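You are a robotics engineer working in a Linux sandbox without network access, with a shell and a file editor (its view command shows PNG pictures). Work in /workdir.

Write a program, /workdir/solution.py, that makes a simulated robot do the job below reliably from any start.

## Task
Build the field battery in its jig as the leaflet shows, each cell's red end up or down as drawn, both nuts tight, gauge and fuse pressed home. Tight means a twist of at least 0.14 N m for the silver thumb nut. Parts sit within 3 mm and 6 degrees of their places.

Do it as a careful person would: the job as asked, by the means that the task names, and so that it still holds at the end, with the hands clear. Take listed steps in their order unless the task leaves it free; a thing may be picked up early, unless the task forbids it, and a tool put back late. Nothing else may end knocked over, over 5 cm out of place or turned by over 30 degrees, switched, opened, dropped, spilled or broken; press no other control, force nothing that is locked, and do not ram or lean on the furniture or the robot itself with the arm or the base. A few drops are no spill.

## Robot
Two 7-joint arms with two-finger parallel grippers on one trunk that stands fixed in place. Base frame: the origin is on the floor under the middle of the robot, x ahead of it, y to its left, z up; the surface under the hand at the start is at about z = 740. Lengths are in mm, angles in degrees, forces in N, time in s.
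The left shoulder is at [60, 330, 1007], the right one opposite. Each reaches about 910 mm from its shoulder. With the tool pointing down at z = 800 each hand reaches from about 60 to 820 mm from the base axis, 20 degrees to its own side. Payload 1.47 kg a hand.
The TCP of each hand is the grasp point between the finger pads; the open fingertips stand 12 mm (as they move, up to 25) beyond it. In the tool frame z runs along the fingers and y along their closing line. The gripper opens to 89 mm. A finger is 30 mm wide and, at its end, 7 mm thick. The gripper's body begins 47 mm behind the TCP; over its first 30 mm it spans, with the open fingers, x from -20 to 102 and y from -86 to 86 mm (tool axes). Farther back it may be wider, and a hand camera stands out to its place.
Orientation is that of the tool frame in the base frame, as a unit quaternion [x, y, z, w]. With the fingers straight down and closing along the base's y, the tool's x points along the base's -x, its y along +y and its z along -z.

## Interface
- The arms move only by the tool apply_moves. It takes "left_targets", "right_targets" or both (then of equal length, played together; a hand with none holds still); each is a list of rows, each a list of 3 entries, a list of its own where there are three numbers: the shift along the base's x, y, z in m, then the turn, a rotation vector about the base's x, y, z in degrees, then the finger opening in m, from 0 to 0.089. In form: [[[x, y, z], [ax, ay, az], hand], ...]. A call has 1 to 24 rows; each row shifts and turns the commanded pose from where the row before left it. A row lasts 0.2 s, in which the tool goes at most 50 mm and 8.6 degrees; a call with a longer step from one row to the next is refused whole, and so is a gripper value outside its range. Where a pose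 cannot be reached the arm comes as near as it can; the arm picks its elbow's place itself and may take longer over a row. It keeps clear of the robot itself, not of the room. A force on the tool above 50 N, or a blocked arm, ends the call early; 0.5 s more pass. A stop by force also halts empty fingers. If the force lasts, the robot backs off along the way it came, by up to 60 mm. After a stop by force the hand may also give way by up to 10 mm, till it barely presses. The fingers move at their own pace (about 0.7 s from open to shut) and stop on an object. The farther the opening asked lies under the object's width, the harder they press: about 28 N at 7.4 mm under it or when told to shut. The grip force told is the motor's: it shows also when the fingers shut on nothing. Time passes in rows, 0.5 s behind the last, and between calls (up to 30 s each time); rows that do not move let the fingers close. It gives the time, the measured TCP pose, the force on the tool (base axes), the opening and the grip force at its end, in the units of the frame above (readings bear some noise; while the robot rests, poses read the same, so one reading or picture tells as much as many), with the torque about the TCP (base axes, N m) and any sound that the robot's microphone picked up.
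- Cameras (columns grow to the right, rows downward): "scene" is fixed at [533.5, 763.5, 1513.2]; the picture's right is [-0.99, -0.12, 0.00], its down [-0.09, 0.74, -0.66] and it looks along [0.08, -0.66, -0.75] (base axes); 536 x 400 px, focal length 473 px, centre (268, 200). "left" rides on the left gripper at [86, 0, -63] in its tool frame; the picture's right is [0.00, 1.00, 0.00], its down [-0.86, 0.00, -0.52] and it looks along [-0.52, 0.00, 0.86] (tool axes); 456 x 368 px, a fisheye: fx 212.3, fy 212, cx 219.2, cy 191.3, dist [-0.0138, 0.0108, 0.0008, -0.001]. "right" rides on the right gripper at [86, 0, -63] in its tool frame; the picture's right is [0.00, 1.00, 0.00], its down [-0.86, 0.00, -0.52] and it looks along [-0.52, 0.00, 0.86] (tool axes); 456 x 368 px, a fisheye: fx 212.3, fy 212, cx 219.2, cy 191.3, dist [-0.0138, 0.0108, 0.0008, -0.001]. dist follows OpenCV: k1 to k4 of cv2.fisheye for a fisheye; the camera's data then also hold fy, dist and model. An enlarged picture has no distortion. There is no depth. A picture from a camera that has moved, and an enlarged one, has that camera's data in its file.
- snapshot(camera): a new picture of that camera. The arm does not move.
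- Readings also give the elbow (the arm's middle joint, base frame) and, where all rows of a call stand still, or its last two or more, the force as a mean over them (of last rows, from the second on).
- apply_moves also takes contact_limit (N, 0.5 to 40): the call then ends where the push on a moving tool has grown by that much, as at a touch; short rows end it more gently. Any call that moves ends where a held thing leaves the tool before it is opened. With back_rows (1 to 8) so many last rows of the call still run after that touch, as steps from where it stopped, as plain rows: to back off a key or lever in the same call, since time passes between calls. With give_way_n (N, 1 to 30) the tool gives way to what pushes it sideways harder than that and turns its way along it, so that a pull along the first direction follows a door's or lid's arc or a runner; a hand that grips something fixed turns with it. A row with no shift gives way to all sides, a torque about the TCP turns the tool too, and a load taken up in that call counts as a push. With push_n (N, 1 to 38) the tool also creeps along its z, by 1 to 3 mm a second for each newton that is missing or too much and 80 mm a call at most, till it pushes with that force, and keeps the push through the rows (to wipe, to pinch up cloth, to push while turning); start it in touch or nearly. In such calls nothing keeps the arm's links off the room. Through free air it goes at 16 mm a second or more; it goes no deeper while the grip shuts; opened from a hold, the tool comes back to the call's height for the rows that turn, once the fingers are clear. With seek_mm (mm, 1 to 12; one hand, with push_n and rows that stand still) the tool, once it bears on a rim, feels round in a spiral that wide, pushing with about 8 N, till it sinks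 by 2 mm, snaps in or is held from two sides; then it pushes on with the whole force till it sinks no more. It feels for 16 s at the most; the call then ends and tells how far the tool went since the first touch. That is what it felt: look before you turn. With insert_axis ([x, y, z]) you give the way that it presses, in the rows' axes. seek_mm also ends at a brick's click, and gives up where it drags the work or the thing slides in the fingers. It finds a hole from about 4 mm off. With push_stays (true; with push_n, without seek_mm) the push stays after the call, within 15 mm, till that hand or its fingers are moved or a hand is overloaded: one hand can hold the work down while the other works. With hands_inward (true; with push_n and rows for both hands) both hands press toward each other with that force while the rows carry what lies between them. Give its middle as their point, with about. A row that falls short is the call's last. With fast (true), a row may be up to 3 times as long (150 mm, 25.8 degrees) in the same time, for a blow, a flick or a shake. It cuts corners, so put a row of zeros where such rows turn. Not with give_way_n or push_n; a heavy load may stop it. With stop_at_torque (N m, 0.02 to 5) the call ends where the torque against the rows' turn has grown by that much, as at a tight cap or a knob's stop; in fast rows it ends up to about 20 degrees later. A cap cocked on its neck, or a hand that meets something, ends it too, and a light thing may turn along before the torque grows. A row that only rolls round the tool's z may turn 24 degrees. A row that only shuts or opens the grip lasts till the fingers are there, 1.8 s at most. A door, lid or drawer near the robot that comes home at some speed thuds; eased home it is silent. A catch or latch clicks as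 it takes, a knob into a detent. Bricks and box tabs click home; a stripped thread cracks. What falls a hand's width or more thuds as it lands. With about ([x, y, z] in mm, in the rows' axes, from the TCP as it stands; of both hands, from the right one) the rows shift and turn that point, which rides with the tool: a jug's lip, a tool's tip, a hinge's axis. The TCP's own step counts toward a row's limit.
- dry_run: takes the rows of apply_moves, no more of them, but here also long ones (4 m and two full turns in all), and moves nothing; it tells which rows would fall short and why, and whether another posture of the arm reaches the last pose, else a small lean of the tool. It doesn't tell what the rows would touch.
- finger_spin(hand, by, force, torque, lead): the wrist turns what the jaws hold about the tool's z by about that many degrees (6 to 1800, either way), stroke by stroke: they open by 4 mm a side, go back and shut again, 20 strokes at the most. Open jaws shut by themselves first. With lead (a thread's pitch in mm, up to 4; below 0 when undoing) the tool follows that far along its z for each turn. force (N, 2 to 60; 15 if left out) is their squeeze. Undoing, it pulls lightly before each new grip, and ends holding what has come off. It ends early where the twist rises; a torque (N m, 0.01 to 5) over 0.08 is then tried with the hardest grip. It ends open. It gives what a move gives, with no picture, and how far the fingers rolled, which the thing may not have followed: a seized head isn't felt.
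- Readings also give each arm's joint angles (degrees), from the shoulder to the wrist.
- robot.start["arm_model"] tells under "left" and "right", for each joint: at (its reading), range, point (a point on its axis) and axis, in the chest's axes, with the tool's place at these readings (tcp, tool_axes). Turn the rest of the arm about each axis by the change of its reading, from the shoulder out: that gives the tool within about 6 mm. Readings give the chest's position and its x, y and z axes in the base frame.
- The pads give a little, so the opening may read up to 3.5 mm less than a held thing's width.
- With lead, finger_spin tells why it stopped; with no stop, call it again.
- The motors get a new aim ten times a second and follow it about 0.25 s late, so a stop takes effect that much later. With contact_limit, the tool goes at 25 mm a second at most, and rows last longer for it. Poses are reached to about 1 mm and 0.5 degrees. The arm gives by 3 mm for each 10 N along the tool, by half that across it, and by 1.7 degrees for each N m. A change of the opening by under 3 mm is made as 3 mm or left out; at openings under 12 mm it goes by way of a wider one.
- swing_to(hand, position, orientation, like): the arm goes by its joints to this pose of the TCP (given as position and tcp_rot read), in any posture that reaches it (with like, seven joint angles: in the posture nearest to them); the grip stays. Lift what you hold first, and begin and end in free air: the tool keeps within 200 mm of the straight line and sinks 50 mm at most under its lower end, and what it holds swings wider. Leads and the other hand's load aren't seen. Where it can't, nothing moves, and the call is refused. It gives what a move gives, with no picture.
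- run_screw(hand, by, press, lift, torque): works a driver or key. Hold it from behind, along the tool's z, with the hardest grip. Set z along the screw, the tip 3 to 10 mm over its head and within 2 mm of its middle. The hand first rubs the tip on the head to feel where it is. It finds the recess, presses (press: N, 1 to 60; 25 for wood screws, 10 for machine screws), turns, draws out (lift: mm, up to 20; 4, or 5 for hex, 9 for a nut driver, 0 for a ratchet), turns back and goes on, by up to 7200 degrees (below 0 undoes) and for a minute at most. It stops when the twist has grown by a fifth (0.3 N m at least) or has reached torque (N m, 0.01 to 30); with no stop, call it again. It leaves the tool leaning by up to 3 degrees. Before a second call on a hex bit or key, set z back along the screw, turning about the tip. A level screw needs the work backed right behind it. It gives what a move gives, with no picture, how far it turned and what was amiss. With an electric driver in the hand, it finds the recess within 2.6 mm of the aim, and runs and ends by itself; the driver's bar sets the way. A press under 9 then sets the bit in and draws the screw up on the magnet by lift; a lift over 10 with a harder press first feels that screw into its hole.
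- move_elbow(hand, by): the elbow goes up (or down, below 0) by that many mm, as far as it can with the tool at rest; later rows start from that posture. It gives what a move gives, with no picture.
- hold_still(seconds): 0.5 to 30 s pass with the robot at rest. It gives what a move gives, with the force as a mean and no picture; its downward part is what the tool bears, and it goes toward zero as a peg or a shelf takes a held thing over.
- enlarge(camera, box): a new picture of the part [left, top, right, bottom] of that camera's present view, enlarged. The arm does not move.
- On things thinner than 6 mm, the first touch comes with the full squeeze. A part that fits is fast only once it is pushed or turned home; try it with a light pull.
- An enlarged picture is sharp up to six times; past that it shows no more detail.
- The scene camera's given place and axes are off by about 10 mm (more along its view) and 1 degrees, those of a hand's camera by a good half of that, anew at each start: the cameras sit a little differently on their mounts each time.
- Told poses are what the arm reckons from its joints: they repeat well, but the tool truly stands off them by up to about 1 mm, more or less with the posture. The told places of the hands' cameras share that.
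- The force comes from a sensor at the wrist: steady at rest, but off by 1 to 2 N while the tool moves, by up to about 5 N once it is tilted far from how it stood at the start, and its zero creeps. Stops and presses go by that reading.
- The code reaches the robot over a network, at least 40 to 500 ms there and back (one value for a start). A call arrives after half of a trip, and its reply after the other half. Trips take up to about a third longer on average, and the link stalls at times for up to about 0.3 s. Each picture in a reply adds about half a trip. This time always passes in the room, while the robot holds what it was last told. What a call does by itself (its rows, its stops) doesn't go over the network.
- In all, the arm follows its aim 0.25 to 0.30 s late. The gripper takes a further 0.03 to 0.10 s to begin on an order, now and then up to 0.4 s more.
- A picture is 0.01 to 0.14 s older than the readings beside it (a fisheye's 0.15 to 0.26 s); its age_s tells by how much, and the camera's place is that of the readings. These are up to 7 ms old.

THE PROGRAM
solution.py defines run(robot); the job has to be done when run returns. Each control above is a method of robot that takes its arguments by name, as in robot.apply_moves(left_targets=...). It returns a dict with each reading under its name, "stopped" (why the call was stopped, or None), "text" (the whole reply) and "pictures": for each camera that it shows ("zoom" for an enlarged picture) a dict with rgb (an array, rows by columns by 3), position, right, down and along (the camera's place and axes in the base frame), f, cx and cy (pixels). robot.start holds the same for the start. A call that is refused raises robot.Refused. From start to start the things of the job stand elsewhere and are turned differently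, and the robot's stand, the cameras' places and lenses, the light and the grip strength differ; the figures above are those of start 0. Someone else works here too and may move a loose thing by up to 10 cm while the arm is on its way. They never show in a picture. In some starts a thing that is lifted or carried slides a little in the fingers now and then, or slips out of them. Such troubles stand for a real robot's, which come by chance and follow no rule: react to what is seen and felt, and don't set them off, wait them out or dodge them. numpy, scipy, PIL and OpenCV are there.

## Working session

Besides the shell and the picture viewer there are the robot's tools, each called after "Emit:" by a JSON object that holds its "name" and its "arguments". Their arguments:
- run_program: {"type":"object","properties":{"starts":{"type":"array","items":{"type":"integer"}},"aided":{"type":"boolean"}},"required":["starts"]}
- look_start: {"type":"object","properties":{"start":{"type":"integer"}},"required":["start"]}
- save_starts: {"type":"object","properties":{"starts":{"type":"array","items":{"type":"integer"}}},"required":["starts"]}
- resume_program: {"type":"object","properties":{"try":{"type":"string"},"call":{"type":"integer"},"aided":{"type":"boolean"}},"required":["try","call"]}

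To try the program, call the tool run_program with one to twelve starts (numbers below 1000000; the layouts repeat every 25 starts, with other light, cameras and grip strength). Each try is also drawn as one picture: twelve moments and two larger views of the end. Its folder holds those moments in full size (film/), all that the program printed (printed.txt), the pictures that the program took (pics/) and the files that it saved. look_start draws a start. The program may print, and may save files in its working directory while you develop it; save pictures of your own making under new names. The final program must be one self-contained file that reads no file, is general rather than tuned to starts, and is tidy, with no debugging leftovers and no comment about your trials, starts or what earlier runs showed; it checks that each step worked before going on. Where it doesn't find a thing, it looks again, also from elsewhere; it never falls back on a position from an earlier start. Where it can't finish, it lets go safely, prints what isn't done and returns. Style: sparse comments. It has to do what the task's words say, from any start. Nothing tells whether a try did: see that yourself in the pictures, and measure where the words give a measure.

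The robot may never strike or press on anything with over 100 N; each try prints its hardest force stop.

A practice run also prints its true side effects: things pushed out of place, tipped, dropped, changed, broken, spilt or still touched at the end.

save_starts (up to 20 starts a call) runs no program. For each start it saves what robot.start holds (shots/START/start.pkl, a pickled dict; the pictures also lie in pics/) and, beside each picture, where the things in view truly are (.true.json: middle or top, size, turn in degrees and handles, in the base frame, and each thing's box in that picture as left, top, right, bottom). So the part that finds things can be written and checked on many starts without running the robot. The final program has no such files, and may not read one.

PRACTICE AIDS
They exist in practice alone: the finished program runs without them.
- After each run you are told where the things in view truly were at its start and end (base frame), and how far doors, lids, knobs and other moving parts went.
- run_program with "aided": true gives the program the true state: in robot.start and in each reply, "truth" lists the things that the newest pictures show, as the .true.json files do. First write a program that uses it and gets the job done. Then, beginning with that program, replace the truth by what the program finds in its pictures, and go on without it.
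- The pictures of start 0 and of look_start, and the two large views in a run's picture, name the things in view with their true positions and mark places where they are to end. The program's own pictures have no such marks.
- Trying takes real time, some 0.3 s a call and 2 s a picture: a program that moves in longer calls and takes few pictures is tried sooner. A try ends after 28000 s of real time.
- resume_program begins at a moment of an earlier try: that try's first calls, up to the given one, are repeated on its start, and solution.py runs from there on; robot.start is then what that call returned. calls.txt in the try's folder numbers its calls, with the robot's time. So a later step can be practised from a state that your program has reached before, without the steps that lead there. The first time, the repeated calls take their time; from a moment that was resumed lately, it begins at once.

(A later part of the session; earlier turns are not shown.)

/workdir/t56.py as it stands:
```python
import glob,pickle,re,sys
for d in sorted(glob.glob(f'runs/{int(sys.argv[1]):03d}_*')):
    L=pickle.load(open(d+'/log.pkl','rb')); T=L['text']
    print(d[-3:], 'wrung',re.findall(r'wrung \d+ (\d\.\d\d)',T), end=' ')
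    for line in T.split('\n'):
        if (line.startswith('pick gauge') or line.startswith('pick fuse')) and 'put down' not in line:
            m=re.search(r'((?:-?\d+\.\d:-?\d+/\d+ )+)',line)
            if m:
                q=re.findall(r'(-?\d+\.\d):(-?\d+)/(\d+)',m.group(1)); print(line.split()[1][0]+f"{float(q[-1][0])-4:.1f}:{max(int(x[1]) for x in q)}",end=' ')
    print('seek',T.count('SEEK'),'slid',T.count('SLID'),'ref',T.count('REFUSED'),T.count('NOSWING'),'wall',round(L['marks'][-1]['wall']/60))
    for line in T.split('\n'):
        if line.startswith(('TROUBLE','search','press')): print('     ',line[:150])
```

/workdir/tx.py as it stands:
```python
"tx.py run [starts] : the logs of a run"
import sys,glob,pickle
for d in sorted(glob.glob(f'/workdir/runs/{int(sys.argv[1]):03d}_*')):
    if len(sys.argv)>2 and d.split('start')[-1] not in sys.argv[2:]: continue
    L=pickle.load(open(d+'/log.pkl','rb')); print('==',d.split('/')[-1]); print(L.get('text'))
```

Emit:
{"name": "run_program", "arguments": {"starts": [101,102,106,109,110,112,115,116,121,122,123,124]}}

```text
start 101: the program ran to its end; ended at 1496 s after 824 calls; force stops 0; side effects: none; picture: runs/036_start101/film.png
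truly, at the start (base frame, mm): lithium cell middle [299.0, 684.0, 772.0], turned 122.0 degrees; lithium cell middle [310.0, 382.0, 772.0], turned -52.0 degrees; lithium cell middle [354.0, 537.0, 778.0], turned -59.0 degrees; lithium cell middle [571.0, 721.0, 772.0], turned 107.0 degrees; lithium cell middle [357.0, 440.0, 772.0], turned -122.0 degrees; lithium cell middle [364.0, 664.0, 772.0], turned -73.0 degrees; lithium cell middle [205.0, 600.0, 772.0], turned -61.0 degrees; lithium cell middle [413.0, 516.0, 778.0], turned -59.0 degrees; orange frame middle [480.0, 347.0, 749.0], turned -58.0 degrees; red contact block middle [496.0, 67.0, 747.0], turned 43.0 degrees; blue contact block middle [642.0, 154.0, 747.0], turned -149.0 degrees; black contact block middle [545.0, 137.0, 747.0], turned -39.0 degrees; pack lid middle [432.0, 278.0, 749.0], turned -52.0 degrees; silver thumb nut middle [461.0, 649.0, 746.0], turned 180.0 degrees; silver thumb nut middle [321.0, 611.0, 746.0], turned 81.0 degrees; pack fuse middle [826.0, 235.0, 743.0], turned -2.0 degrees
truly, at the end (base frame, mm): lithium cell middle [609.0, 407.0, 780.0], turned 47.0 degrees; lithium cell middle [628.0, 377.0, 780.0], turned 132.0 degrees; lithium cell middle [589.0, 438.0, 780.0], turned -135.0 degrees; lithium cell middle [544.0, 452.0, 780.0], turned 122.0 degrees; lithium cell middle [582.0, 391.0, 780.0], turned -109.0 degrees; lithium cell middle [570.0, 469.0, 780.0], turned -133.0 degrees; lithium cell middle [602.0, 361.0, 780.0], turned -69.0 degrees; lithium cell middle [563.0, 422.0, 780.0], turned -59.0 degrees; orange frame middle [586.0, 415.0, 809.0], turned -58.0 degrees; red contact block middle [558.0, 460.0, 820.0], turned 123.0 degrees; blue contact block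 middle [586.0, 415.0, 820.0], turned 122.0 degrees; black contact block middle [616.0, 369.0, 820.0], turned -58.0 degrees; pack lid middle [586.0, 415.0, 836.0], turned -58.0 degrees; silver thumb nut middle [632.0, 342.0, 843.0], turned 146.0 degrees; silver thumb nut middle [540.0, 487.0, 843.0], turned -17.0 degrees; pack fuse middle [567.0, 445.0, 848.0], turned 123.0 degrees
DONE

start 102: the program ran to its end; ended at 1440 s after 835 calls; force stops 0; side effects: none; picture: runs/036_start102/film.png
truly, at the start (base frame, mm): lithium cell middle [741.0, 180.0, 772.0], turned -153.0 degrees; lithium cell middle [795.0, 276.0, 772.0], turned -5.0 degrees; lithium cell middle [616.0, 234.0, 778.0], turned -103.0 degrees; lithium cell middle [866.0, 198.0, 772.0], turned 121.0 degrees; lithium cell middle [781.0, 187.0, 772.0], turned 53.0 degrees; lithium cell middle [495.0, -119.0, 772.0], turned 158.0 degrees; lithium cell middle [492.0, 244.0, 772.0], turned -31.0 degrees; lithium cell middle [644.0, 179.0, 778.0], turned -103.0 degrees; orange frame middle [584.0, 5.0, 749.0], turned -101.0 degrees; red contact block middle [593.0, -145.0, 747.0], turned 159.0 degrees; blue contact block middle [509.0, -193.0, 747.0], turned -74.0 degrees; black contact block middle [425.0, -156.0, 747.0], turned -112.0 degrees; pack lid middle [497.0, 26.0, 749.0], turned -103.0 degrees; silver thumb nut middle [696.0, 328.0, 746.0], turned 170.0 degrees; silver thumb nut middle [595.0, 364.0, 746.0], turned 21.0 degrees; pack fuse middle [554.0, -312.0, 743.0], turned 27.0 degrees
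truly, at the end (base frame, mm): lithium cell middle [703.0, 35.0, 780.0], turned -156.0 degrees; lithium cell middle [710.0, -77.0, 780.0], turned 8.0 degrees; lithium cell middle [695.0, 0.0, 780.0], turned -99.0 degrees; lithium cell middle [680.0, -70.0, 780.0], turned 94.0 degrees; lithium cell middle [687.0, -35.0, 780.0], turned 52.0 degrees; lithium cell middle [718.0, -42.0, 780.0], turned 157.0 degrees; lithium cell middle [734.0, 29.0, 780.0], turned -31.0 degrees; lithium cell middle [726.0, -6.0, 780.0], turned -73.0 degrees; orange frame middle [707.0, -21.0, 809.0], turned -103.0 degrees; red contact block middle [719.0, 32.0, 820.0], turned -103.0 degrees; blue contact block middle [707.0, -21.0, 820.0], turned -103.0 degrees; black contact block middle [695.0, -73.0, 820.0], turned -103.0 degrees; pack lid middle [707.0, -21.0, 836.0], turned -103.0 degrees; silver thumb nut middle [688.0, -105.0, 843.0], turned 170.0 degrees; silver thumb nut middle [725.0, 63.0, 843.0], turned -30.0 degrees; pack fuse middle [715.0, 14.0, 848.0], turned 76.0 degrees
DONE

start 106: the program ran to its end; ended at 1210 s after 602 calls; force stops 0; side effects: none; picture: runs/036_start106/film.png
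truly, at the start (base frame, mm): lithium cell middle [460.0, 159.0, 772.0], turned -73.0 degrees; lithium cell middle [732.0, 152.0, 772.0], turned -79.0 degrees; lithium cell middle [613.0, 146.0, 778.0], turned -96.0 degrees; lithium cell middle [781.0, 92.0, 772.0], turned 46.0 degrees; lithium cell middle [562.0, 168.0, 778.0], turned 14.0 degrees; lithium cell middle [599.0, 250.0, 772.0], turned -145.0 degrees; lithium cell middle [780.0, 136.0, 772.0], turned 14.0 degrees; lithium cell middle [648.0, 94.0, 778.0], turned -96.0 degrees; orange frame middle [531.0, -89.0, 749.0], turned -100.0 degrees; red contact block middle [409.0, -269.0, 747.0], turned 106.0 degrees; blue contact block middle [494.0, -288.0, 747.0], turned -79.0 degrees; black contact block middle [489.0, -375.0, 747.0], turned 171.0 degrees; pack lid middle [447.0, -74.0, 749.0], turned -103.0 degrees; silver thumb nut middle [516.0, 202.0, 746.0], turned 64.0 degrees; silver thumb nut middle [646.0, 28.0, 746.0], turned -50.0 degrees; pack fuse middle [376.0, -117.0, 743.0], turned 178.0 degrees
truly, at the end (base frame, mm): lithium cell middle [684.0, -72.0, 780.0], turned -43.0 degrees; lithium cell middle [653.0, -65.0, 780.0], turned -79.0 degrees; lithium cell middle [645.0, -100.0, 780.0], turned -95.0 degrees; lithium cell middle [629.0, -170.0, 780.0], turned 171.0 degrees; lithium cell middle [668.0, -142.0, 780.0], turned -1.0 degrees; lithium cell middle [638.0, -136.0, 780.0], turned -145.0 degrees; lithium cell middle [660.0, -177.0, 780.0], turned -99.0 degrees; lithium cell middle [676.0, -107.0, 780.0], turned -51.0 degrees; orange frame middle [657.0, -121.0, 809.0], turned -103.0 degrees; red contact block middle [668.0, -68.0, 820.0], turned 77.0 degrees; blue contact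 block middle [657.0, -120.0, 820.0], turned 77.0 degrees; black contact block middle [645.0, -173.0, 820.0], turned -103.0 degrees; pack lid middle [656.0, -122.0, 836.0], turned -102.0 degrees; silver thumb nut middle [615.0, 125.0, 756.0], turned -13.0 degrees; silver thumb nut middle [675.0, -37.0, 848.0], turned 25.0 degrees; pack fuse middle [376.0, -117.0, 743.0], turned 178.0 degrees
GAVE UP at 14 there is no way to bring a nut to its place

start 109: the program ran to its end; ended at 1649 s after 872 calls; force stops 0; side effects: none; picture: runs/036_start109/film.png
truly, at the start (base frame, mm): lithium cell middle [709.0, 299.0, 772.0], turned -137.0 degrees; lithium cell middle [709.0, 140.0, 772.0], turned 104.0 degrees; lithium cell middle [616.0, 234.0, 778.0], turned -103.0 degrees; lithium cell middle [836.0, 284.0, 772.0], turned 102.0 degrees; lithium cell middle [550.0, 391.0, 772.0], turned -98.0 degrees; lithium cell middle [701.0, 245.0, 772.0], turned 39.0 degrees; lithium cell middle [797.0, 270.0, 772.0], turned -88.0 degrees; lithium cell middle [644.0, 179.0, 778.0], turned -103.0 degrees; orange frame middle [578.0, 24.0, 749.0], turned -92.0 degrees; red contact block middle [534.0, -273.0, 747.0], turned 65.0 degrees; blue contact block middle [586.0, -132.0, 747.0], turned -96.0 degrees; black contact block middle [453.0, -151.0, 747.0], turned 47.0 degrees; pack lid middle [497.0, 26.0, 749.0], turned -103.0 degrees; silver thumb nut middle [574.0, 318.0, 746.0], turned -87.0 degrees; silver thumb nut middle [761.0, 169.0, 746.0], turned -72.0 degrees; pack fuse middle [453.0, -220.0, 743.0], turned 114.0 degrees
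truly, at the end (base frame, mm): lithium cell middle [735.0, 29.0, 780.0], turned 148.0 degrees; lithium cell middle [705.0, 36.0, 780.0], turned 103.0 degrees; lithium cell middle [696.0, 0.0, 780.0], turned -103.0 degrees; lithium cell middle [680.0, -70.0, 780.0], turned 158.0 degrees; lithium cell middle [719.0, -42.0, 780.0], turned -128.0 degrees; lithium cell middle [689.0, -35.0, 780.0], turned 39.0 degrees; lithium cell middle [711.0, -77.0, 780.0], turned 93.0 degrees; lithium cell middle [727.0, -6.0, 780.0], turned -73.0 degrees; orange frame middle [708.0, -20.0, 809.0], turned -103.0 degrees; red contact block middle [720.0, 32.0, 820.0], turned 77.0 degrees; blue contact block middle [708.0, -20.0, 820.0], turned -103.0 degrees; black contact block middle [696.0, -73.0, 820.0], turned 77.0 degrees; pack lid middle [708.0, -21.0, 836.0], turned -103.0 degrees; silver thumb nut middle [689.0, -104.0, 843.0], turned -110.0 degrees; silver thumb nut middle [726.0, 64.0, 843.0], turned -135.0 degrees; pack fuse middle [716.0, 14.0, 848.0], turned 77.0 degrees
DONE

start 110: the program ran to its end; ended at 1520 s after 874 calls; force stops 0; side effects: none; picture: runs/036_start110/film.png
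truly, at the start (base frame, mm): lithium cell middle [590.0, 343.0, 772.0], turned -53.0 degrees; lithium cell middle [558.0, 186.0, 772.0], turned -73.0 degrees; lithium cell middle [683.0, 263.0, 778.0], turned -68.0 degrees; lithium cell middle [621.0, 119.0, 772.0], turned -176.0 degrees; lithium cell middle [683.0, 127.0, 772.0], turned -130.0 degrees; lithium cell middle [515.0, 207.0, 772.0], turned -156.0 degrees; lithium cell middle [668.0, 387.0, 772.0], turned -13.0 degrees; lithium cell middle [738.0, 233.0, 778.0], turned -68.0 degrees; orange frame middle [583.0, -10.0, 749.0], turned -93.0 degrees; red contact block middle [432.0, -147.0, 747.0], turned -10.0 degrees; blue contact block middle [547.0, -189.0, 747.0], turned -69.0 degrees; black contact block middle [440.0, -253.0, 747.0], turned -81.0 degrees; pack lid middle [492.0, 3.0, 749.0], turned -102.0 degrees; silver thumb nut middle [796.0, 195.0, 746.0], turned -112.0 degrees; silver thumb nut middle [750.0, 121.0, 746.0], turned -78.0 degrees; pack fuse middle [619.0, -148.0, 743.0], turned -70.0 degrees
truly, at the end (base frame, mm): lithium cell middle [704.0, 35.0, 780.0], turned -68.0 degrees; lithium cell middle [711.0, -77.0, 780.0], turned -162.0 degrees; lithium cell middle [697.0, 0.0, 780.0], turned -68.0 degrees; lithium cell middle [719.0, -41.0, 780.0], turned -176.0 degrees; lithium cell middle [735.0, 29.0, 780.0], turned -115.0 degrees; lithium cell middle [688.0, -35.0, 780.0], turned 158.0 degrees; lithium cell middle [681.0, -70.0, 780.0], turned 62.0 degrees; lithium cell middle [726.0, -7.0, 780.0], turned -128.0 degrees; orange frame middle [707.0, -20.0, 809.0], turned -103.0 degrees; red contact block middle [720.0, 32.0, 820.0], turned 77.0 degrees; blue contact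 block middle [708.0, -20.0, 820.0], turned 77.0 degrees; black contact block middle [696.0, -73.0, 820.0], turned -103.0 degrees; pack lid middle [708.0, -21.0, 836.0], turned -103.0 degrees; silver thumb nut middle [726.0, 63.0, 843.0], turned -162.0 degrees; silver thumb nut middle [689.0, -105.0, 843.0], turned -34.0 degrees; pack fuse middle [716.0, 14.0, 848.0], turned 78.0 degrees
DONE

start 112: the program ran to its end; ended at 1641 s after 797 calls; force stops 0; side effects: none; picture: runs/036_start112/film.png
truly, at the start (base frame, mm): lithium cell middle [620.0, 217.0, 772.0], turned 83.0 degrees; lithium cell middle [776.0, 190.0, 772.0], turned -142.0 degrees; lithium cell middle [580.0, 133.0, 778.0], turned -102.0 degrees; lithium cell middle [488.0, 208.0, 772.0], turned 172.0 degrees; lithium cell middle [547.0, 288.0, 772.0], turned -177.0 degrees; lithium cell middle [527.0, 221.0, 772.0], turned 135.0 degrees; lithium cell middle [563.0, -243.0, 772.0], turned 91.0 degrees; lithium cell middle [609.0, 78.0, 778.0], turned -102.0 degrees; orange frame middle [537.0, -96.0, 749.0], turned -103.0 degrees; red contact block middle [411.0, -252.0, 747.0], turned -51.0 degrees; blue contact block middle [494.0, -250.0, 747.0], turned -115.0 degrees; black contact block middle [399.0, -317.0, 747.0], turned -67.0 degrees; pack lid middle [430.0, -93.0, 749.0], turned -113.0 degrees; silver thumb nut middle [820.0, 170.0, 746.0], turned 177.0 degrees; silver thumb nut middle [694.0, 54.0, 746.0], turned -168.0 degrees; pack fuse middle [535.0, -346.0, 743.0], turned 33.0 degrees
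truly, at the end (base frame, mm): lithium cell middle [654.0, -65.0, 780.0], turned 83.0 degrees; lithium cell middle [631.0, -169.0, 780.0], turned 11.0 degrees; lithium cell middle [647.0, -100.0, 780.0], turned -162.0 degrees; lithium cell middle [669.0, -141.0, 780.0], turned 158.0 degrees; lithium cell middle [661.0, -177.0, 780.0], turned -58.0 degrees; lithium cell middle [638.0, -135.0, 780.0], turned 76.0 degrees; lithium cell middle [685.0, -71.0, 780.0], turned 152.0 degrees; lithium cell middle [677.0, -106.0, 780.0], turned -57.0 degrees; orange frame middle [658.0, -120.0, 809.0], turned -103.0 degrees; red contact block middle [670.0, -68.0, 820.0], turned -102.0 degrees; blue contact block middle [658.0, -120.0, 820.0], turned -103.0 degrees; black contact block middle [646.0, -173.0, 820.0], turned 77.0 degrees; pack lid middle [658.0, -120.0, 836.0], turned -103.0 degrees; silver thumb nut middle [639.0, -204.0, 843.0], turned 117.0 degrees; silver thumb nut middle [676.0, -36.0, 843.0], turned 168.0 degrees; pack fuse middle [666.0, -85.0, 848.0], turned 77.0 degrees
DONE

start 115: the program ran to its end; ended at 1824 s after 935 calls; force stops 0; side effects: none; picture: runs/036_start115/film.png
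truly, at the start (base frame, mm): lithium cell middle [658.0, 138.0, 772.0], turned 50.0 degrees; lithium cell middle [708.0, 322.0, 772.0], turned 55.0 degrees; lithium cell middle [678.0, 237.0, 778.0], turned -96.0 degrees; lithium cell middle [615.0, 216.0, 778.0], turned 30.0 degrees; lithium cell middle [679.0, 382.0, 772.0], turned 27.0 degrees; lithium cell middle [913.0, 276.0, 772.0], turned 111.0 degrees; lithium cell middle [489.0, 174.0, 772.0], turned 64.0 degrees; lithium cell middle [713.0, 185.0, 778.0], turned -96.0 degrees; orange frame middle [585.0, 7.0, 749.0], turned -103.0 degrees; red contact block middle [407.0, -199.0, 747.0], turned -19.0 degrees; blue contact block middle [548.0, -251.0, 747.0], turned 135.0 degrees; black contact block middle [557.0, -174.0, 747.0], turned -96.0 degrees; pack lid middle [487.0, 21.0, 749.0], turned -109.0 degrees; silver thumb nut middle [811.0, 209.0, 746.0], turned 132.0 degrees; silver thumb nut middle [529.0, 222.0, 746.0], turned 66.0 degrees; pack fuse middle [757.0, -247.0, 743.0], turned 6.0 degrees
truly, at the end (base frame, mm): lithium cell middle [711.0, -77.0, 780.0], turned 75.0 degrees; lithium cell middle [688.0, -34.0, 780.0], turned 43.0 degrees; lithium cell middle [696.0, 0.0, 780.0], turned -92.0 degrees; lithium cell middle [704.0, 35.0, 780.0], turned 27.0 degrees; lithium cell middle [719.0, -41.0, 780.0], turned 0.0 degrees; lithium cell middle [680.0, -69.0, 780.0], turned 104.0 degrees; lithium cell middle [735.0, 29.0, 780.0], turned 63.0 degrees; lithium cell middle [727.0, -6.0, 780.0], turned -81.0 degrees; orange frame middle [707.0, -20.0, 809.0], turned -103.0 degrees; red contact block middle [719.0, 32.0, 820.0], turned 77.0 degrees; blue contact block middle [707.0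, -20.0, 820.0], turned -103.0 degrees; black contact block middle [696.0, -73.0, 820.0], turned -103.0 degrees; pack lid middle [707.0, -20.0, 836.0], turned -103.0 degrees; silver thumb nut middle [688.0, -104.0, 843.0], turned 129.0 degrees; silver thumb nut middle [726.0, 64.0, 843.0], turned -15.0 degrees; pack fuse middle [715.0, 15.0, 848.0], turned 76.0 degrees
DONE

start 116: the program ran to its end; ended at 1591 s after 877 calls; force stops 0; side effects: none; picture: runs/036_start116/film.png
truly, at the start (base frame, mm): lithium cell middle [725.0, 206.0, 772.0], turned -68.0 degrees; lithium cell middle [589.0, 393.0, 772.0], turned 99.0 degrees; lithium cell middle [612.0, 226.0, 778.0], turned -112.0 degrees; lithium cell middle [469.0, 160.0, 772.0], turned 169.0 degrees; lithium cell middle [753.0, 323.0, 772.0], turned -86.0 degrees; lithium cell middle [633.0, 327.0, 772.0], turned -165.0 degrees; lithium cell middle [586.0, 316.0, 772.0], turned 55.0 degrees; lithium cell middle [631.0, 167.0, 778.0], turned -112.0 degrees; orange frame middle [570.0, -30.0, 749.0], turned -91.0 degrees; red contact block middle [746.0, -308.0, 747.0], turned -68.0 degrees; blue contact block middle [459.0, -173.0, 747.0], turned 104.0 degrees; black contact block middle [493.0, -258.0, 747.0], turned 97.0 degrees; pack lid middle [497.0, 26.0, 749.0], turned -103.0 degrees; silver thumb nut middle [835.0, 259.0, 746.0], turned 165.0 degrees; silver thumb nut middle [740.0, 157.0, 746.0], turned 66.0 degrees; pack fuse middle [660.0, -304.0, 743.0], turned -101.0 degrees
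truly, at the end (base frame, mm): lithium cell middle [704.0, 35.0, 780.0], turned -68.0 degrees; lithium cell middle [680.0, -71.0, 780.0], turned -49.0 degrees; lithium cell middle [726.0, -7.0, 780.0], turned -82.0 degrees; lithium cell middle [734.0, 28.0, 780.0], turned 169.0 degrees; lithium cell middle [688.0, -35.0, 780.0], turned -101.0 degrees; lithium cell middle [719.0, -42.0, 780.0], turned 165.0 degrees; lithium cell middle [711.0, -78.0, 780.0], turned 84.0 degrees; lithium cell middle [696.0, -1.0, 780.0], turned -112.0 degrees; orange frame middle [708.0, -21.0, 809.0], turned -103.0 degrees; red contact block middle [720.0, 32.0, 820.0], turned -103.0 degrees; blue contact block middle [708.0, -22.0, 820.0], turned 77.0 degrees; black contact block middle [696.0, -74.0, 820.0], turned 77.0 degrees; pack lid middle [708.0, -22.0, 836.0], turned -103.0 degrees; silver thumb nut middle [688.0, -105.0, 843.0], turned 149.0 degrees; silver thumb nut middle [726.0, 63.0, 843.0], turned 11.0 degrees; pack fuse middle [715.0, 13.0, 848.0], turned 77.0 degrees
DONE

start 121: the program ran to its end; ended at 1596 s after 898 calls; force stops 0; side effects: none; picture: runs/036_start121/film.png
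truly, at the start (base frame, mm): lithium cell middle [645.0, 117.0, 772.0], turned -11.0 degrees; lithium cell middle [704.0, 391.0, 772.0], turned 142.0 degrees; lithium cell middle [616.0, 234.0, 778.0], turned -103.0 degrees; lithium cell middle [933.0, 218.0, 772.0], turned 164.0 degrees; lithium cell middle [568.0, 314.0, 772.0], turned -154.0 degrees; lithium cell middle [785.0, 303.0, 772.0], turned -86.0 degrees; lithium cell middle [731.0, 255.0, 772.0], turned -150.0 degrees; lithium cell middle [644.0, 179.0, 778.0], turned -103.0 degrees; orange frame middle [604.0, -43.0, 749.0], turned 93.0 degrees; red contact block middle [469.0, -136.0, 747.0], turned 28.0 degrees; blue contact block middle [546.0, -217.0, 747.0], turned -84.0 degrees; black contact block middle [428.0, -246.0, 747.0], turned -44.0 degrees; pack lid middle [496.0, 17.0, 749.0], turned -114.0 degrees; silver thumb nut middle [727.0, 152.0, 746.0], turned 96.0 degrees; silver thumb nut middle [808.0, 198.0, 746.0], turned -1.0 degrees; pack fuse middle [666.0, -309.0, 743.0], turned 57.0 degrees
truly, at the end (base frame, mm): lithium cell middle [734.0, 28.0, 780.0], turned 4.0 degrees; lithium cell middle [704.0, 35.0, 780.0], turned 127.0 degrees; lithium cell middle [696.0, 0.0, 780.0], turned -102.0 degrees; lithium cell middle [680.0, -70.0, 780.0], turned 36.0 degrees; lithium cell middle [718.0, -43.0, 780.0], turned 176.0 degrees; lithium cell middle [688.0, -36.0, 780.0], turned -101.0 degrees; lithium cell middle [710.0, -78.0, 780.0], turned -84.0 degrees; lithium cell middle [727.0, -7.0, 780.0], turned -72.0 degrees; orange frame middle [707.0, -21.0, 809.0], turned 77.0 degrees; red contact block middle [719.0, 32.0, 820.0], turned 77.0 degrees; blue contact block middle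 [708.0, -21.0, 820.0], turned -103.0 degrees; black contact block middle [695.0, -73.0, 820.0], turned 77.0 degrees; pack lid middle [708.0, -21.0, 836.0], turned -103.0 degrees; silver thumb nut middle [726.0, 63.0, 843.0], turned 33.0 degrees; silver thumb nut middle [688.0, -105.0, 843.0], turned -13.0 degrees; pack fuse middle [715.0, 14.0, 848.0], turned 77.0 degrees
DONE

start 122: the program ran to its end; ended at 1617 s after 880 calls; force stops 0; side effects: none; picture: runs/036_start122/film.png
truly, at the start (base frame, mm): lithium cell middle [818.0, 23.0, 772.0], turned 11.0 degrees; lithium cell middle [598.0, 207.0, 772.0], turned 4.0 degrees; lithium cell middle [609.0, 96.0, 778.0], turned -85.0 degrees; lithium cell middle [569.0, -2.0, 772.0], turned -116.0 degrees; lithium cell middle [619.0, 161.0, 772.0], turned 13.0 degrees; lithium cell middle [731.0, 142.0, 772.0], turned -35.0 degrees; lithium cell middle [486.0, 195.0, 772.0], turned 168.0 degrees; lithium cell middle [653.0, 52.0, 778.0], turned -85.0 degrees; orange frame middle [538.0, -133.0, 749.0], turned -103.0 degrees; red contact block middle [403.0, -314.0, 747.0], turned 104.0 degrees; blue contact block middle [498.0, -418.0, 747.0], turned 146.0 degrees; black contact block middle [347.0, -317.0, 747.0], turned 0.0 degrees; pack lid middle [433.0, -173.0, 749.0], turned -105.0 degrees; silver thumb nut middle [764.0, 31.0, 746.0], turned -50.0 degrees; silver thumb nut middle [662.0, 217.0, 746.0], turned 68.0 degrees; pack fuse middle [531.0, -342.0, 743.0], turned 163.0 degrees
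truly, at the end (base frame, mm): lithium cell middle [631.0, -220.0, 780.0], turned 159.0 degrees; lithium cell middle [638.0, -184.0, 780.0], turned -56.0 degrees; lithium cell middle [677.0, -156.0, 780.0], turned -40.0 degrees; lithium cell middle [685.0, -121.0, 780.0], turned -70.0 degrees; lithium cell middle [669.0, -191.0, 780.0], turned -2.0 degrees; lithium cell middle [661.0, -227.0, 780.0], turned 25.0 degrees; lithium cell middle [654.0, -114.0, 780.0], turned 109.0 degrees; lithium cell middle [647.0, -149.0, 780.0], turned -130.0 degrees; orange frame middle [658.0, -170.0, 809.0], turned -103.0 degrees; red contact block middle [669.0, -117.0, 820.0], turned 77.0 degrees; blue contact block middle [658.0, -170.0, 820.0], turned -102.0 degrees; black contact block middle [646.0, -222.0, 820.0], turned 77.0 degrees; pack lid middle [658.0, -170.0, 836.0], turned -103.0 degrees; silver thumb nut middle [639.0, -254.0, 843.0], turned -105.0 degrees; silver thumb nut middle [676.0, -86.0, 843.0], turned -24.0 degrees; pack fuse middle [666.0, -135.0, 848.0], turned 77.0 degrees
DONE

start 123: the program ran to its end; ended at 1685 s after 930 calls; force stops 0; side effects: none; picture: runs/036_start123/film.png
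truly, at the start (base frame, mm): lithium cell middle [642.0, 124.0, 772.0], turned 113.0 degrees; lithium cell middle [571.0, 126.0, 772.0], turned 97.0 degrees; lithium cell middle [616.0, 234.0, 778.0], turned -103.0 degrees; lithium cell middle [730.0, 303.0, 772.0], turned 114.0 degrees; lithium cell middle [740.0, 237.0, 772.0], turned -95.0 degrees; lithium cell middle [527.0, 149.0, 749.0], turned 167.0 degrees; lithium cell middle [492.0, 151.0, 772.0], turned 5.0 degrees; lithium cell middle [644.0, 179.0, 778.0], turned -103.0 degrees; orange frame middle [579.0, -1.0, 749.0], turned -101.0 degrees; red contact block middle [427.0, -164.0, 747.0], turned -31.0 degrees; blue contact block middle [558.0, -161.0, 747.0], turned -98.0 degrees; black contact block middle [499.0, -228.0, 747.0], turned 75.0 degrees; pack lid middle [474.0, -10.0, 749.0], turned -99.0 degrees; silver thumb nut middle [592.0, 348.0, 746.0], turned -112.0 degrees; silver thumb nut middle [716.0, 178.0, 746.0], turned 179.0 degrees; pack fuse middle [865.0, -229.0, 743.0], turned -13.0 degrees
truly, at the end (base frame, mm): lithium cell middle [710.0, -78.0, 780.0], turned 11.0 degrees; lithium cell middle [718.0, -42.0, 780.0], turned 89.0 degrees; lithium cell middle [696.0, 0.0, 780.0], turned -103.0 degrees; lithium cell middle [704.0, 35.0, 780.0], turned 99.0 degrees; lithium cell middle [688.0, -36.0, 780.0], turned -95.0 degrees; lithium cell middle [680.0, -70.0, 780.0], turned 13.0 degrees; lithium cell middle [733.0, 28.0, 780.0], turned 5.0 degrees; lithium cell middle [726.0, -7.0, 780.0], turned -72.0 degrees; orange frame middle [707.0, -21.0, 809.0], turned -102.0 degrees; red contact block middle [719.0, 31.0, 820.0], turned 78.0 degrees; blue contact block middle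 [707.0, -21.0, 820.0], turned -102.0 degrees; black contact block middle [695.0, -73.0, 820.0], turned 77.0 degrees; pack lid middle [707.0, -21.0, 836.0], turned -103.0 degrees; silver thumb nut middle [688.0, -105.0, 843.0], turned -140.0 degrees; silver thumb nut middle [725.0, 63.0, 843.0], turned 99.0 degrees; pack fuse middle [715.0, 14.0, 848.0], turned 77.0 degrees
DONE

start 124: the program ran to its end; ended at 1680 s after 947 calls; force stops 0; side effects: none; picture: runs/036_start124/film.png
truly, at the start (base frame, mm): lithium cell middle [554.0, 286.0, 772.0], turned 144.0 degrees; lithium cell middle [702.0, 332.0, 772.0], turned -11.0 degrees; lithium cell middle [616.0, 234.0, 778.0], turned -103.0 degrees; lithium cell middle [742.0, 158.0, 772.0], turned 1.0 degrees; lithium cell middle [634.0, 320.0, 772.0], turned 43.0 degrees; lithium cell middle [700.0, 207.0, 772.0], turned 162.0 degrees; lithium cell middle [699.0, 151.0, 772.0], turned 171.0 degrees; lithium cell middle [644.0, 179.0, 778.0], turned -103.0 degrees; orange frame middle [585.0, 7.0, 749.0], turned -103.0 degrees; red contact block middle [501.0, -240.0, 747.0], turned 1.0 degrees; blue contact block middle [558.0, -148.0, 747.0], turned 164.0 degrees; black contact block middle [426.0, -171.0, 747.0], turned -146.0 degrees; pack lid middle [495.0, 21.0, 749.0], turned -103.0 degrees; silver thumb nut middle [778.0, 182.0, 746.0], turned 2.0 degrees; silver thumb nut middle [861.0, 246.0, 746.0], turned 73.0 degrees; pack fuse middle [583.0, -291.0, 743.0], turned 60.0 degrees
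truly, at the end (base frame, mm): lithium cell middle [735.0, 29.0, 780.0], turned 147.0 degrees; lithium cell middle [689.0, -35.0, 780.0], turned -26.0 degrees; lithium cell middle [696.0, 0.0, 780.0], turned -103.0 degrees; lithium cell middle [705.0, 36.0, 780.0], turned 1.0 degrees; lithium cell middle [711.0, -77.0, 780.0], turned 97.0 degrees; lithium cell middle [719.0, -41.0, 780.0], turned 142.0 degrees; lithium cell middle [680.0, -70.0, 780.0], turned -136.0 degrees; lithium cell middle [727.0, -6.0, 780.0], turned -88.0 degrees; orange frame middle [708.0, -20.0, 809.0], turned -103.0 degrees; red contact block middle [720.0, 32.0, 820.0], turned 77.0 degrees; blue contact block middle [708.0, -20.0, 820.0], turned -103.0 degrees; black contact block middle [696.0, -72.0, 820.0], turned -103.0 degrees; pack lid middle [708.0, -20.0, 836.0], turned -103.0 degrees; silver thumb nut middle [726.0, 64.0, 843.0], turned -71.0 degrees; silver thumb nut middle [688.0, -104.0, 843.0], turned 42.0 degrees; pack fuse middle [716.0, 15.0, 848.0], turned 77.0 degrees
DONE
```

```bash
cd /workdir; python tx.py 36 106 | tail -80; python t56.py 36
```

```text
== 036_start106
cal 0.98 [-5.7, 1.1, 11.0] [-0.2, 0.1, -0.7] cal 0.95 [-2.1, 5.0, -0.2] [0.1, 0.4, 0.4] jig 0.39 0.99 [656.6, -122.1, 740.0] [-0.0, -0.0, -102.8] rac1.52 tra2.17 fra1.84 lid1.40 blu2.40 red2.25 gau2.08 fus2.18 cel1.87 cel1.85 cel1.77 cel1.72 cel1.71 cel1.52 cel1.51 cel1.50 bla2.19 nut2.25 nut2.23 
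pick cell right 2.1 tilt 10 @57 s0.96 r0.33 s0.97 s0.89 s0.83 m0.96 a0.95 m0.97 a0.86 in -4.4 end 0.2 s0.78 r0.32 
pick cell left 2.5 tilt 15 @84 s0.93 r0.36 s0.89 s0.85 s0.86 m0.79 a0.92 m0.88 a0.81 in -4.5 end 0.2 s0.95 r0.49 
pick cell right 1.8 tilt 15 @112 s0.94 r0.38 s0.91 s0.89 s0.82 m0.94 a0.97 m0.92 a0.86 in -4.1 end 0.0 s0.84 r0.50 
pick cell left 2.9 tilt 20 @140 s0.93 r0.34 s0.92 s0.81 s0.87 m0.95 a0.97 m0.94 a0.86 in -4.2 end 0.0 s0.96 r0.43 
pick cell right 2.2 tilt 15 @168 s0.95 r0.71 s0.92 s0.86 s0.85 m0.87 a0.94 m0.91 a0.88 in -4.1 end 0.1 s0.73 r0.68 
pick cell left 4.3 tilt 20 @196 s0.85 r0.54 s0.81 s0.93 s0.84 m0.86 a0.94 m0.89 a0.86 in -3.8 end 0.0 s0.95 r0.73 
pick cell left 2.8 tilt 30 @224 s0.92 r0.26 s0.82 s0.72 s0.78 m0.91 NOSWING h0.97 h0.90 h0.93 m0.95 a0.97 m0.84 a0.86 in -3.9 end 1.3 s0.87 r0.63 
pick cell left 2.4 tilt 30 @270 s0.96 r0.30 s0.90 s0.76 s0.81 m0.90 NOSWING h0.97 h0.91 h0.94 m0.62 SLID 0.85 [-0.2 -0.   2.6] [ 0. -0.  0.] a0.95 m0.82 a0.93 in -4.4 end 0.8 s0.84 r0.56 
pick frame right 2.2 tilt 0 @321 s0.98 s0.26 
TROUBLE the frame does not show between the fingers @325 fra1.85 astray [1.53 1.22 1.22] (False, [-72.0, -117.0, 9.0]) 
pick frame right 2.2 tilt 0 @330 s0.98 s0.97 s0.96 s0.95 m0.96 a0.91 t0.0 t0.0 end 0.8 s0.97 
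pick red block right 4.8 tilt 0 @355 s0.96 r1.36 s0.96 s0.86 s0.67 m0.85 a0.74 m0.85 a0.73 in -4.5 end 0.0 s0.88 
pick blue block right 4.9 tilt 0 @378 s0.98 r1.38 s0.91 s0.98 s0.75 m0.97 a0.91 m0.97 a0.81 in -4.1 end -0.1 s0.97 
pick black block right 4.4 tilt 0 @401 s0.97 r1.11 s0.78 s0.78 s0.78 m0.94 a0.95 m0.92 a0.70 in -3.9 end 0.1 s0.95 
pick lid right 5.2 tilt 10 @424 s0.97 s0.92 s0.90 s0.90 m0.98 a0.89 t-0.2 t-0.3 end -0.3 s0.93 
pick nut right 2.5 tilt 10 @451 s0.95 r0.28 s0.63 s0.64 s0.79 
TROUBLE the nut slipped out of the fingers @465 nut1.29 nut1.28 astray [0.89 0.77 0.65] (False, [-259.0, -81.0, 17.0]) nut1.43 nut1.41 astray [1.08 0.85 0.  ] (False, [-198.0, -86.0, 17.0]) 
pick nut right 10.1 tilt 45 @477 s0.69 r0.32 s0.31 
TROUBLE the nut does not show between the fingers @484 astray [0.66 0.62 0.62] (True, [-212.0, -94.0, 64.0]) 
search @493 nut1.39 
pick nut left 3.4 tilt 15 @520 s0.93 r0.27 s0.73 s0.70 s0.79 m0.92 a0.89 m0.92 a0.90 in -3.8 end -0.3 s0.72 
TROUBLE there is no way to bring a nut to its place @546 
search @546 nut1.37 
TROUBLE there is no way to bring a nut to its place @573 
search @573 nut1.39 
TROUBLE there is no way to bring a nut to its place @600 
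GAVE UP there is no way to bring a nut to its place @600 
101 wrung ['0.20', '0.21', '0.20'] g-0.1:19 f-1.9:20 seek 1 slid 1 ref 0 2 wall 51
      TROUBLE the cell is not as it was @203 cel1.80 astray [1.46 1.09 1.09] (False, [-120.0, -250.0, 32.0]) 
      TROUBLE the fuse does not show between the fingers @750 fus2.42 astray [1.51 1.22 1.22] (False, [293.0, 135.0, 3.0]) 
102 wrung ['0.21', '0.24', '0.21'] g0.3:19 f-1.1:19 seek 3 slid 4 ref 0 1 wall 50
106 wrung [] seek 0 slid 1 ref 0 2 wall 29
      TROUBLE the frame does not show between the fingers @325 fra1.85 astray [1.53 1.22 1.22] (False, [-72.0, -117.0, 9.0]) 
      TROUBLE the nut slipped out of the fingers @465 nut1.29 nut1.28 astray [0.89 0.77 0.65] (False, [-259.0, -81.0, 17.0]) nut1.43 nut1.41 astray [1.08 0.
      TROUBLE the nut does not show between the fingers @484 astray [0.66 0.62 0.62] (True, [-212.0, -94.0, 64.0]) 
      search @493 nut1.39 
      TROUBLE there is no way to bring a nut to its place @546 
      search @546 nut1.37 
      TROUBLE there is no way to bring a nut to its place @573 
      search @573 nut1.39 
      TROUBLE there is no way to bring a nut to its place @600 
109 wrung ['0.17', '0.20', '0.23', '0.23'] g-0.5:19 f-2.3:19 seek 0 slid 2 ref 2 1 wall 56
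110 wrung ['0.19', '0.21', '0.21', '0.22'] g0.1:19 f-2.3:19 seek 2 slid 2 ref 2 0 wall 51
112 wrung ['0.22', '0.25', '0.20'] g-0.2:20 f-5.1:18 seek 2 slid 2 ref 0 2 wall 54
115 wrung ['0.13', '0.20', '0.21', '0.21'] g0.0:20 f-4.6:18 seek 4 slid 0 ref 0 0 wall 60
      search @57 cel1.65 
      TROUBLE the fuse was missed by the fingers @856 fus2.43 astray [1.55 1.25 1.23] (False, [210.0, 100.0, 3.0]) 
      TROUBLE the fuse was missed by the fingers @874 fus2.37 astray [1.52 1.23 1.22] (False, [209.0, 100.0, 3.0]) 
116 wrung ['0.18', '0.20', '0.27', '0.26'] g-0.2:20 f-4.1:19 seek 0 slid 1 ref 1 0 wall 55
121 wrung ['0.21', '0.28', '0.21'] g-0.4:19 f-4.7:19 seek 1 slid 3 ref 1 0 wall 55
      TROUBLE the cell slipped out of the fingers @254 astray [1.17 1.16 0.89] (True, [55.0, 16.0, 39.0]) SEATED 
      TROUBLE the blue block slipped out of the fingers @373 blu2.45 astray [1.58 1.28 1.28] (False, [227.0, -113.0, 7.0]) 
      TROUBLE the blue block slipped out of the fingers @391 blu2.37 astray [1.52 1.23 1.21] (False, [240.0, -108.0, 7.0]) 
      TROUBLE the gauge slipped out of the fingers @791 gau1.66 astray [1.46 1.19 1.17] (False, [30.0, -142.0, 9.0]) 
122 wrung ['0.18', '0.21', '0.20', '0.21'] g-0.4:19 f-4.2:20 seek 1 slid 3 ref 0 0 wall 53
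      search @55 astray [0.68 0.41 0.  ] (True, [-128.0, -125.0, 32.0]) astray [1.   0.97 0.81] (True, [-339.0, 21.0, 33.0]) astray [] None 
      search @100 fra1.67 lid2.09 blu2.36 red2.22 gau1.79 fus2.41 cel1.81 cel1.80 cel1.79 cel1.78 cel1.54 cel1.52 cel1.52 cel1.37 bla2.28 nut2.31 nut2.29 
      TROUBLE the cell does not show in its place @227 astray [1.17 1.16 1.15] (True, [18.0, -16.0, 40.0]) SEATED 
123 wrung ['0.15', '0.24', '0.21', '0.22'] g0.2:19 f-1.4:19 seek 1 slid 0 ref 0 0 wall 57
      search @57 astray [0. 0. 0.] (True, [-128.0, -96.0, 35.0]) cel1.69 cel1.64 astray [1.26 1.18 1.17] (False, [-122.0, -247.0, 32.0]) 
      TROUBLE the red block does not show between the fingers @373 red2.15 astray [1.48 1.18 1.17] (False, [267.0, -223.0, 7.0]) 
      TROUBLE the lid is not as it was @462 lid1.75 astray [1.27 0.97 0.97] (False, [38.0, -229.0, 5.0]) 
124 wrung ['0.21', '0.20', '0.22'] g-0.4:20 f-3.6:19 seek 1 slid 4 ref 0 0 wall 60
      TROUBLE the cell is not as it was @166 cel1.49 astray [1.19 1.07 1.02] (False, [-179.0, -106.0, 38.0]) 
      TROUBLE the blue block does not show between the fingers @388 blu2.39 astray [1.54 1.25 1.25] (False, [159.0, -188.0, 7.0]) 
```

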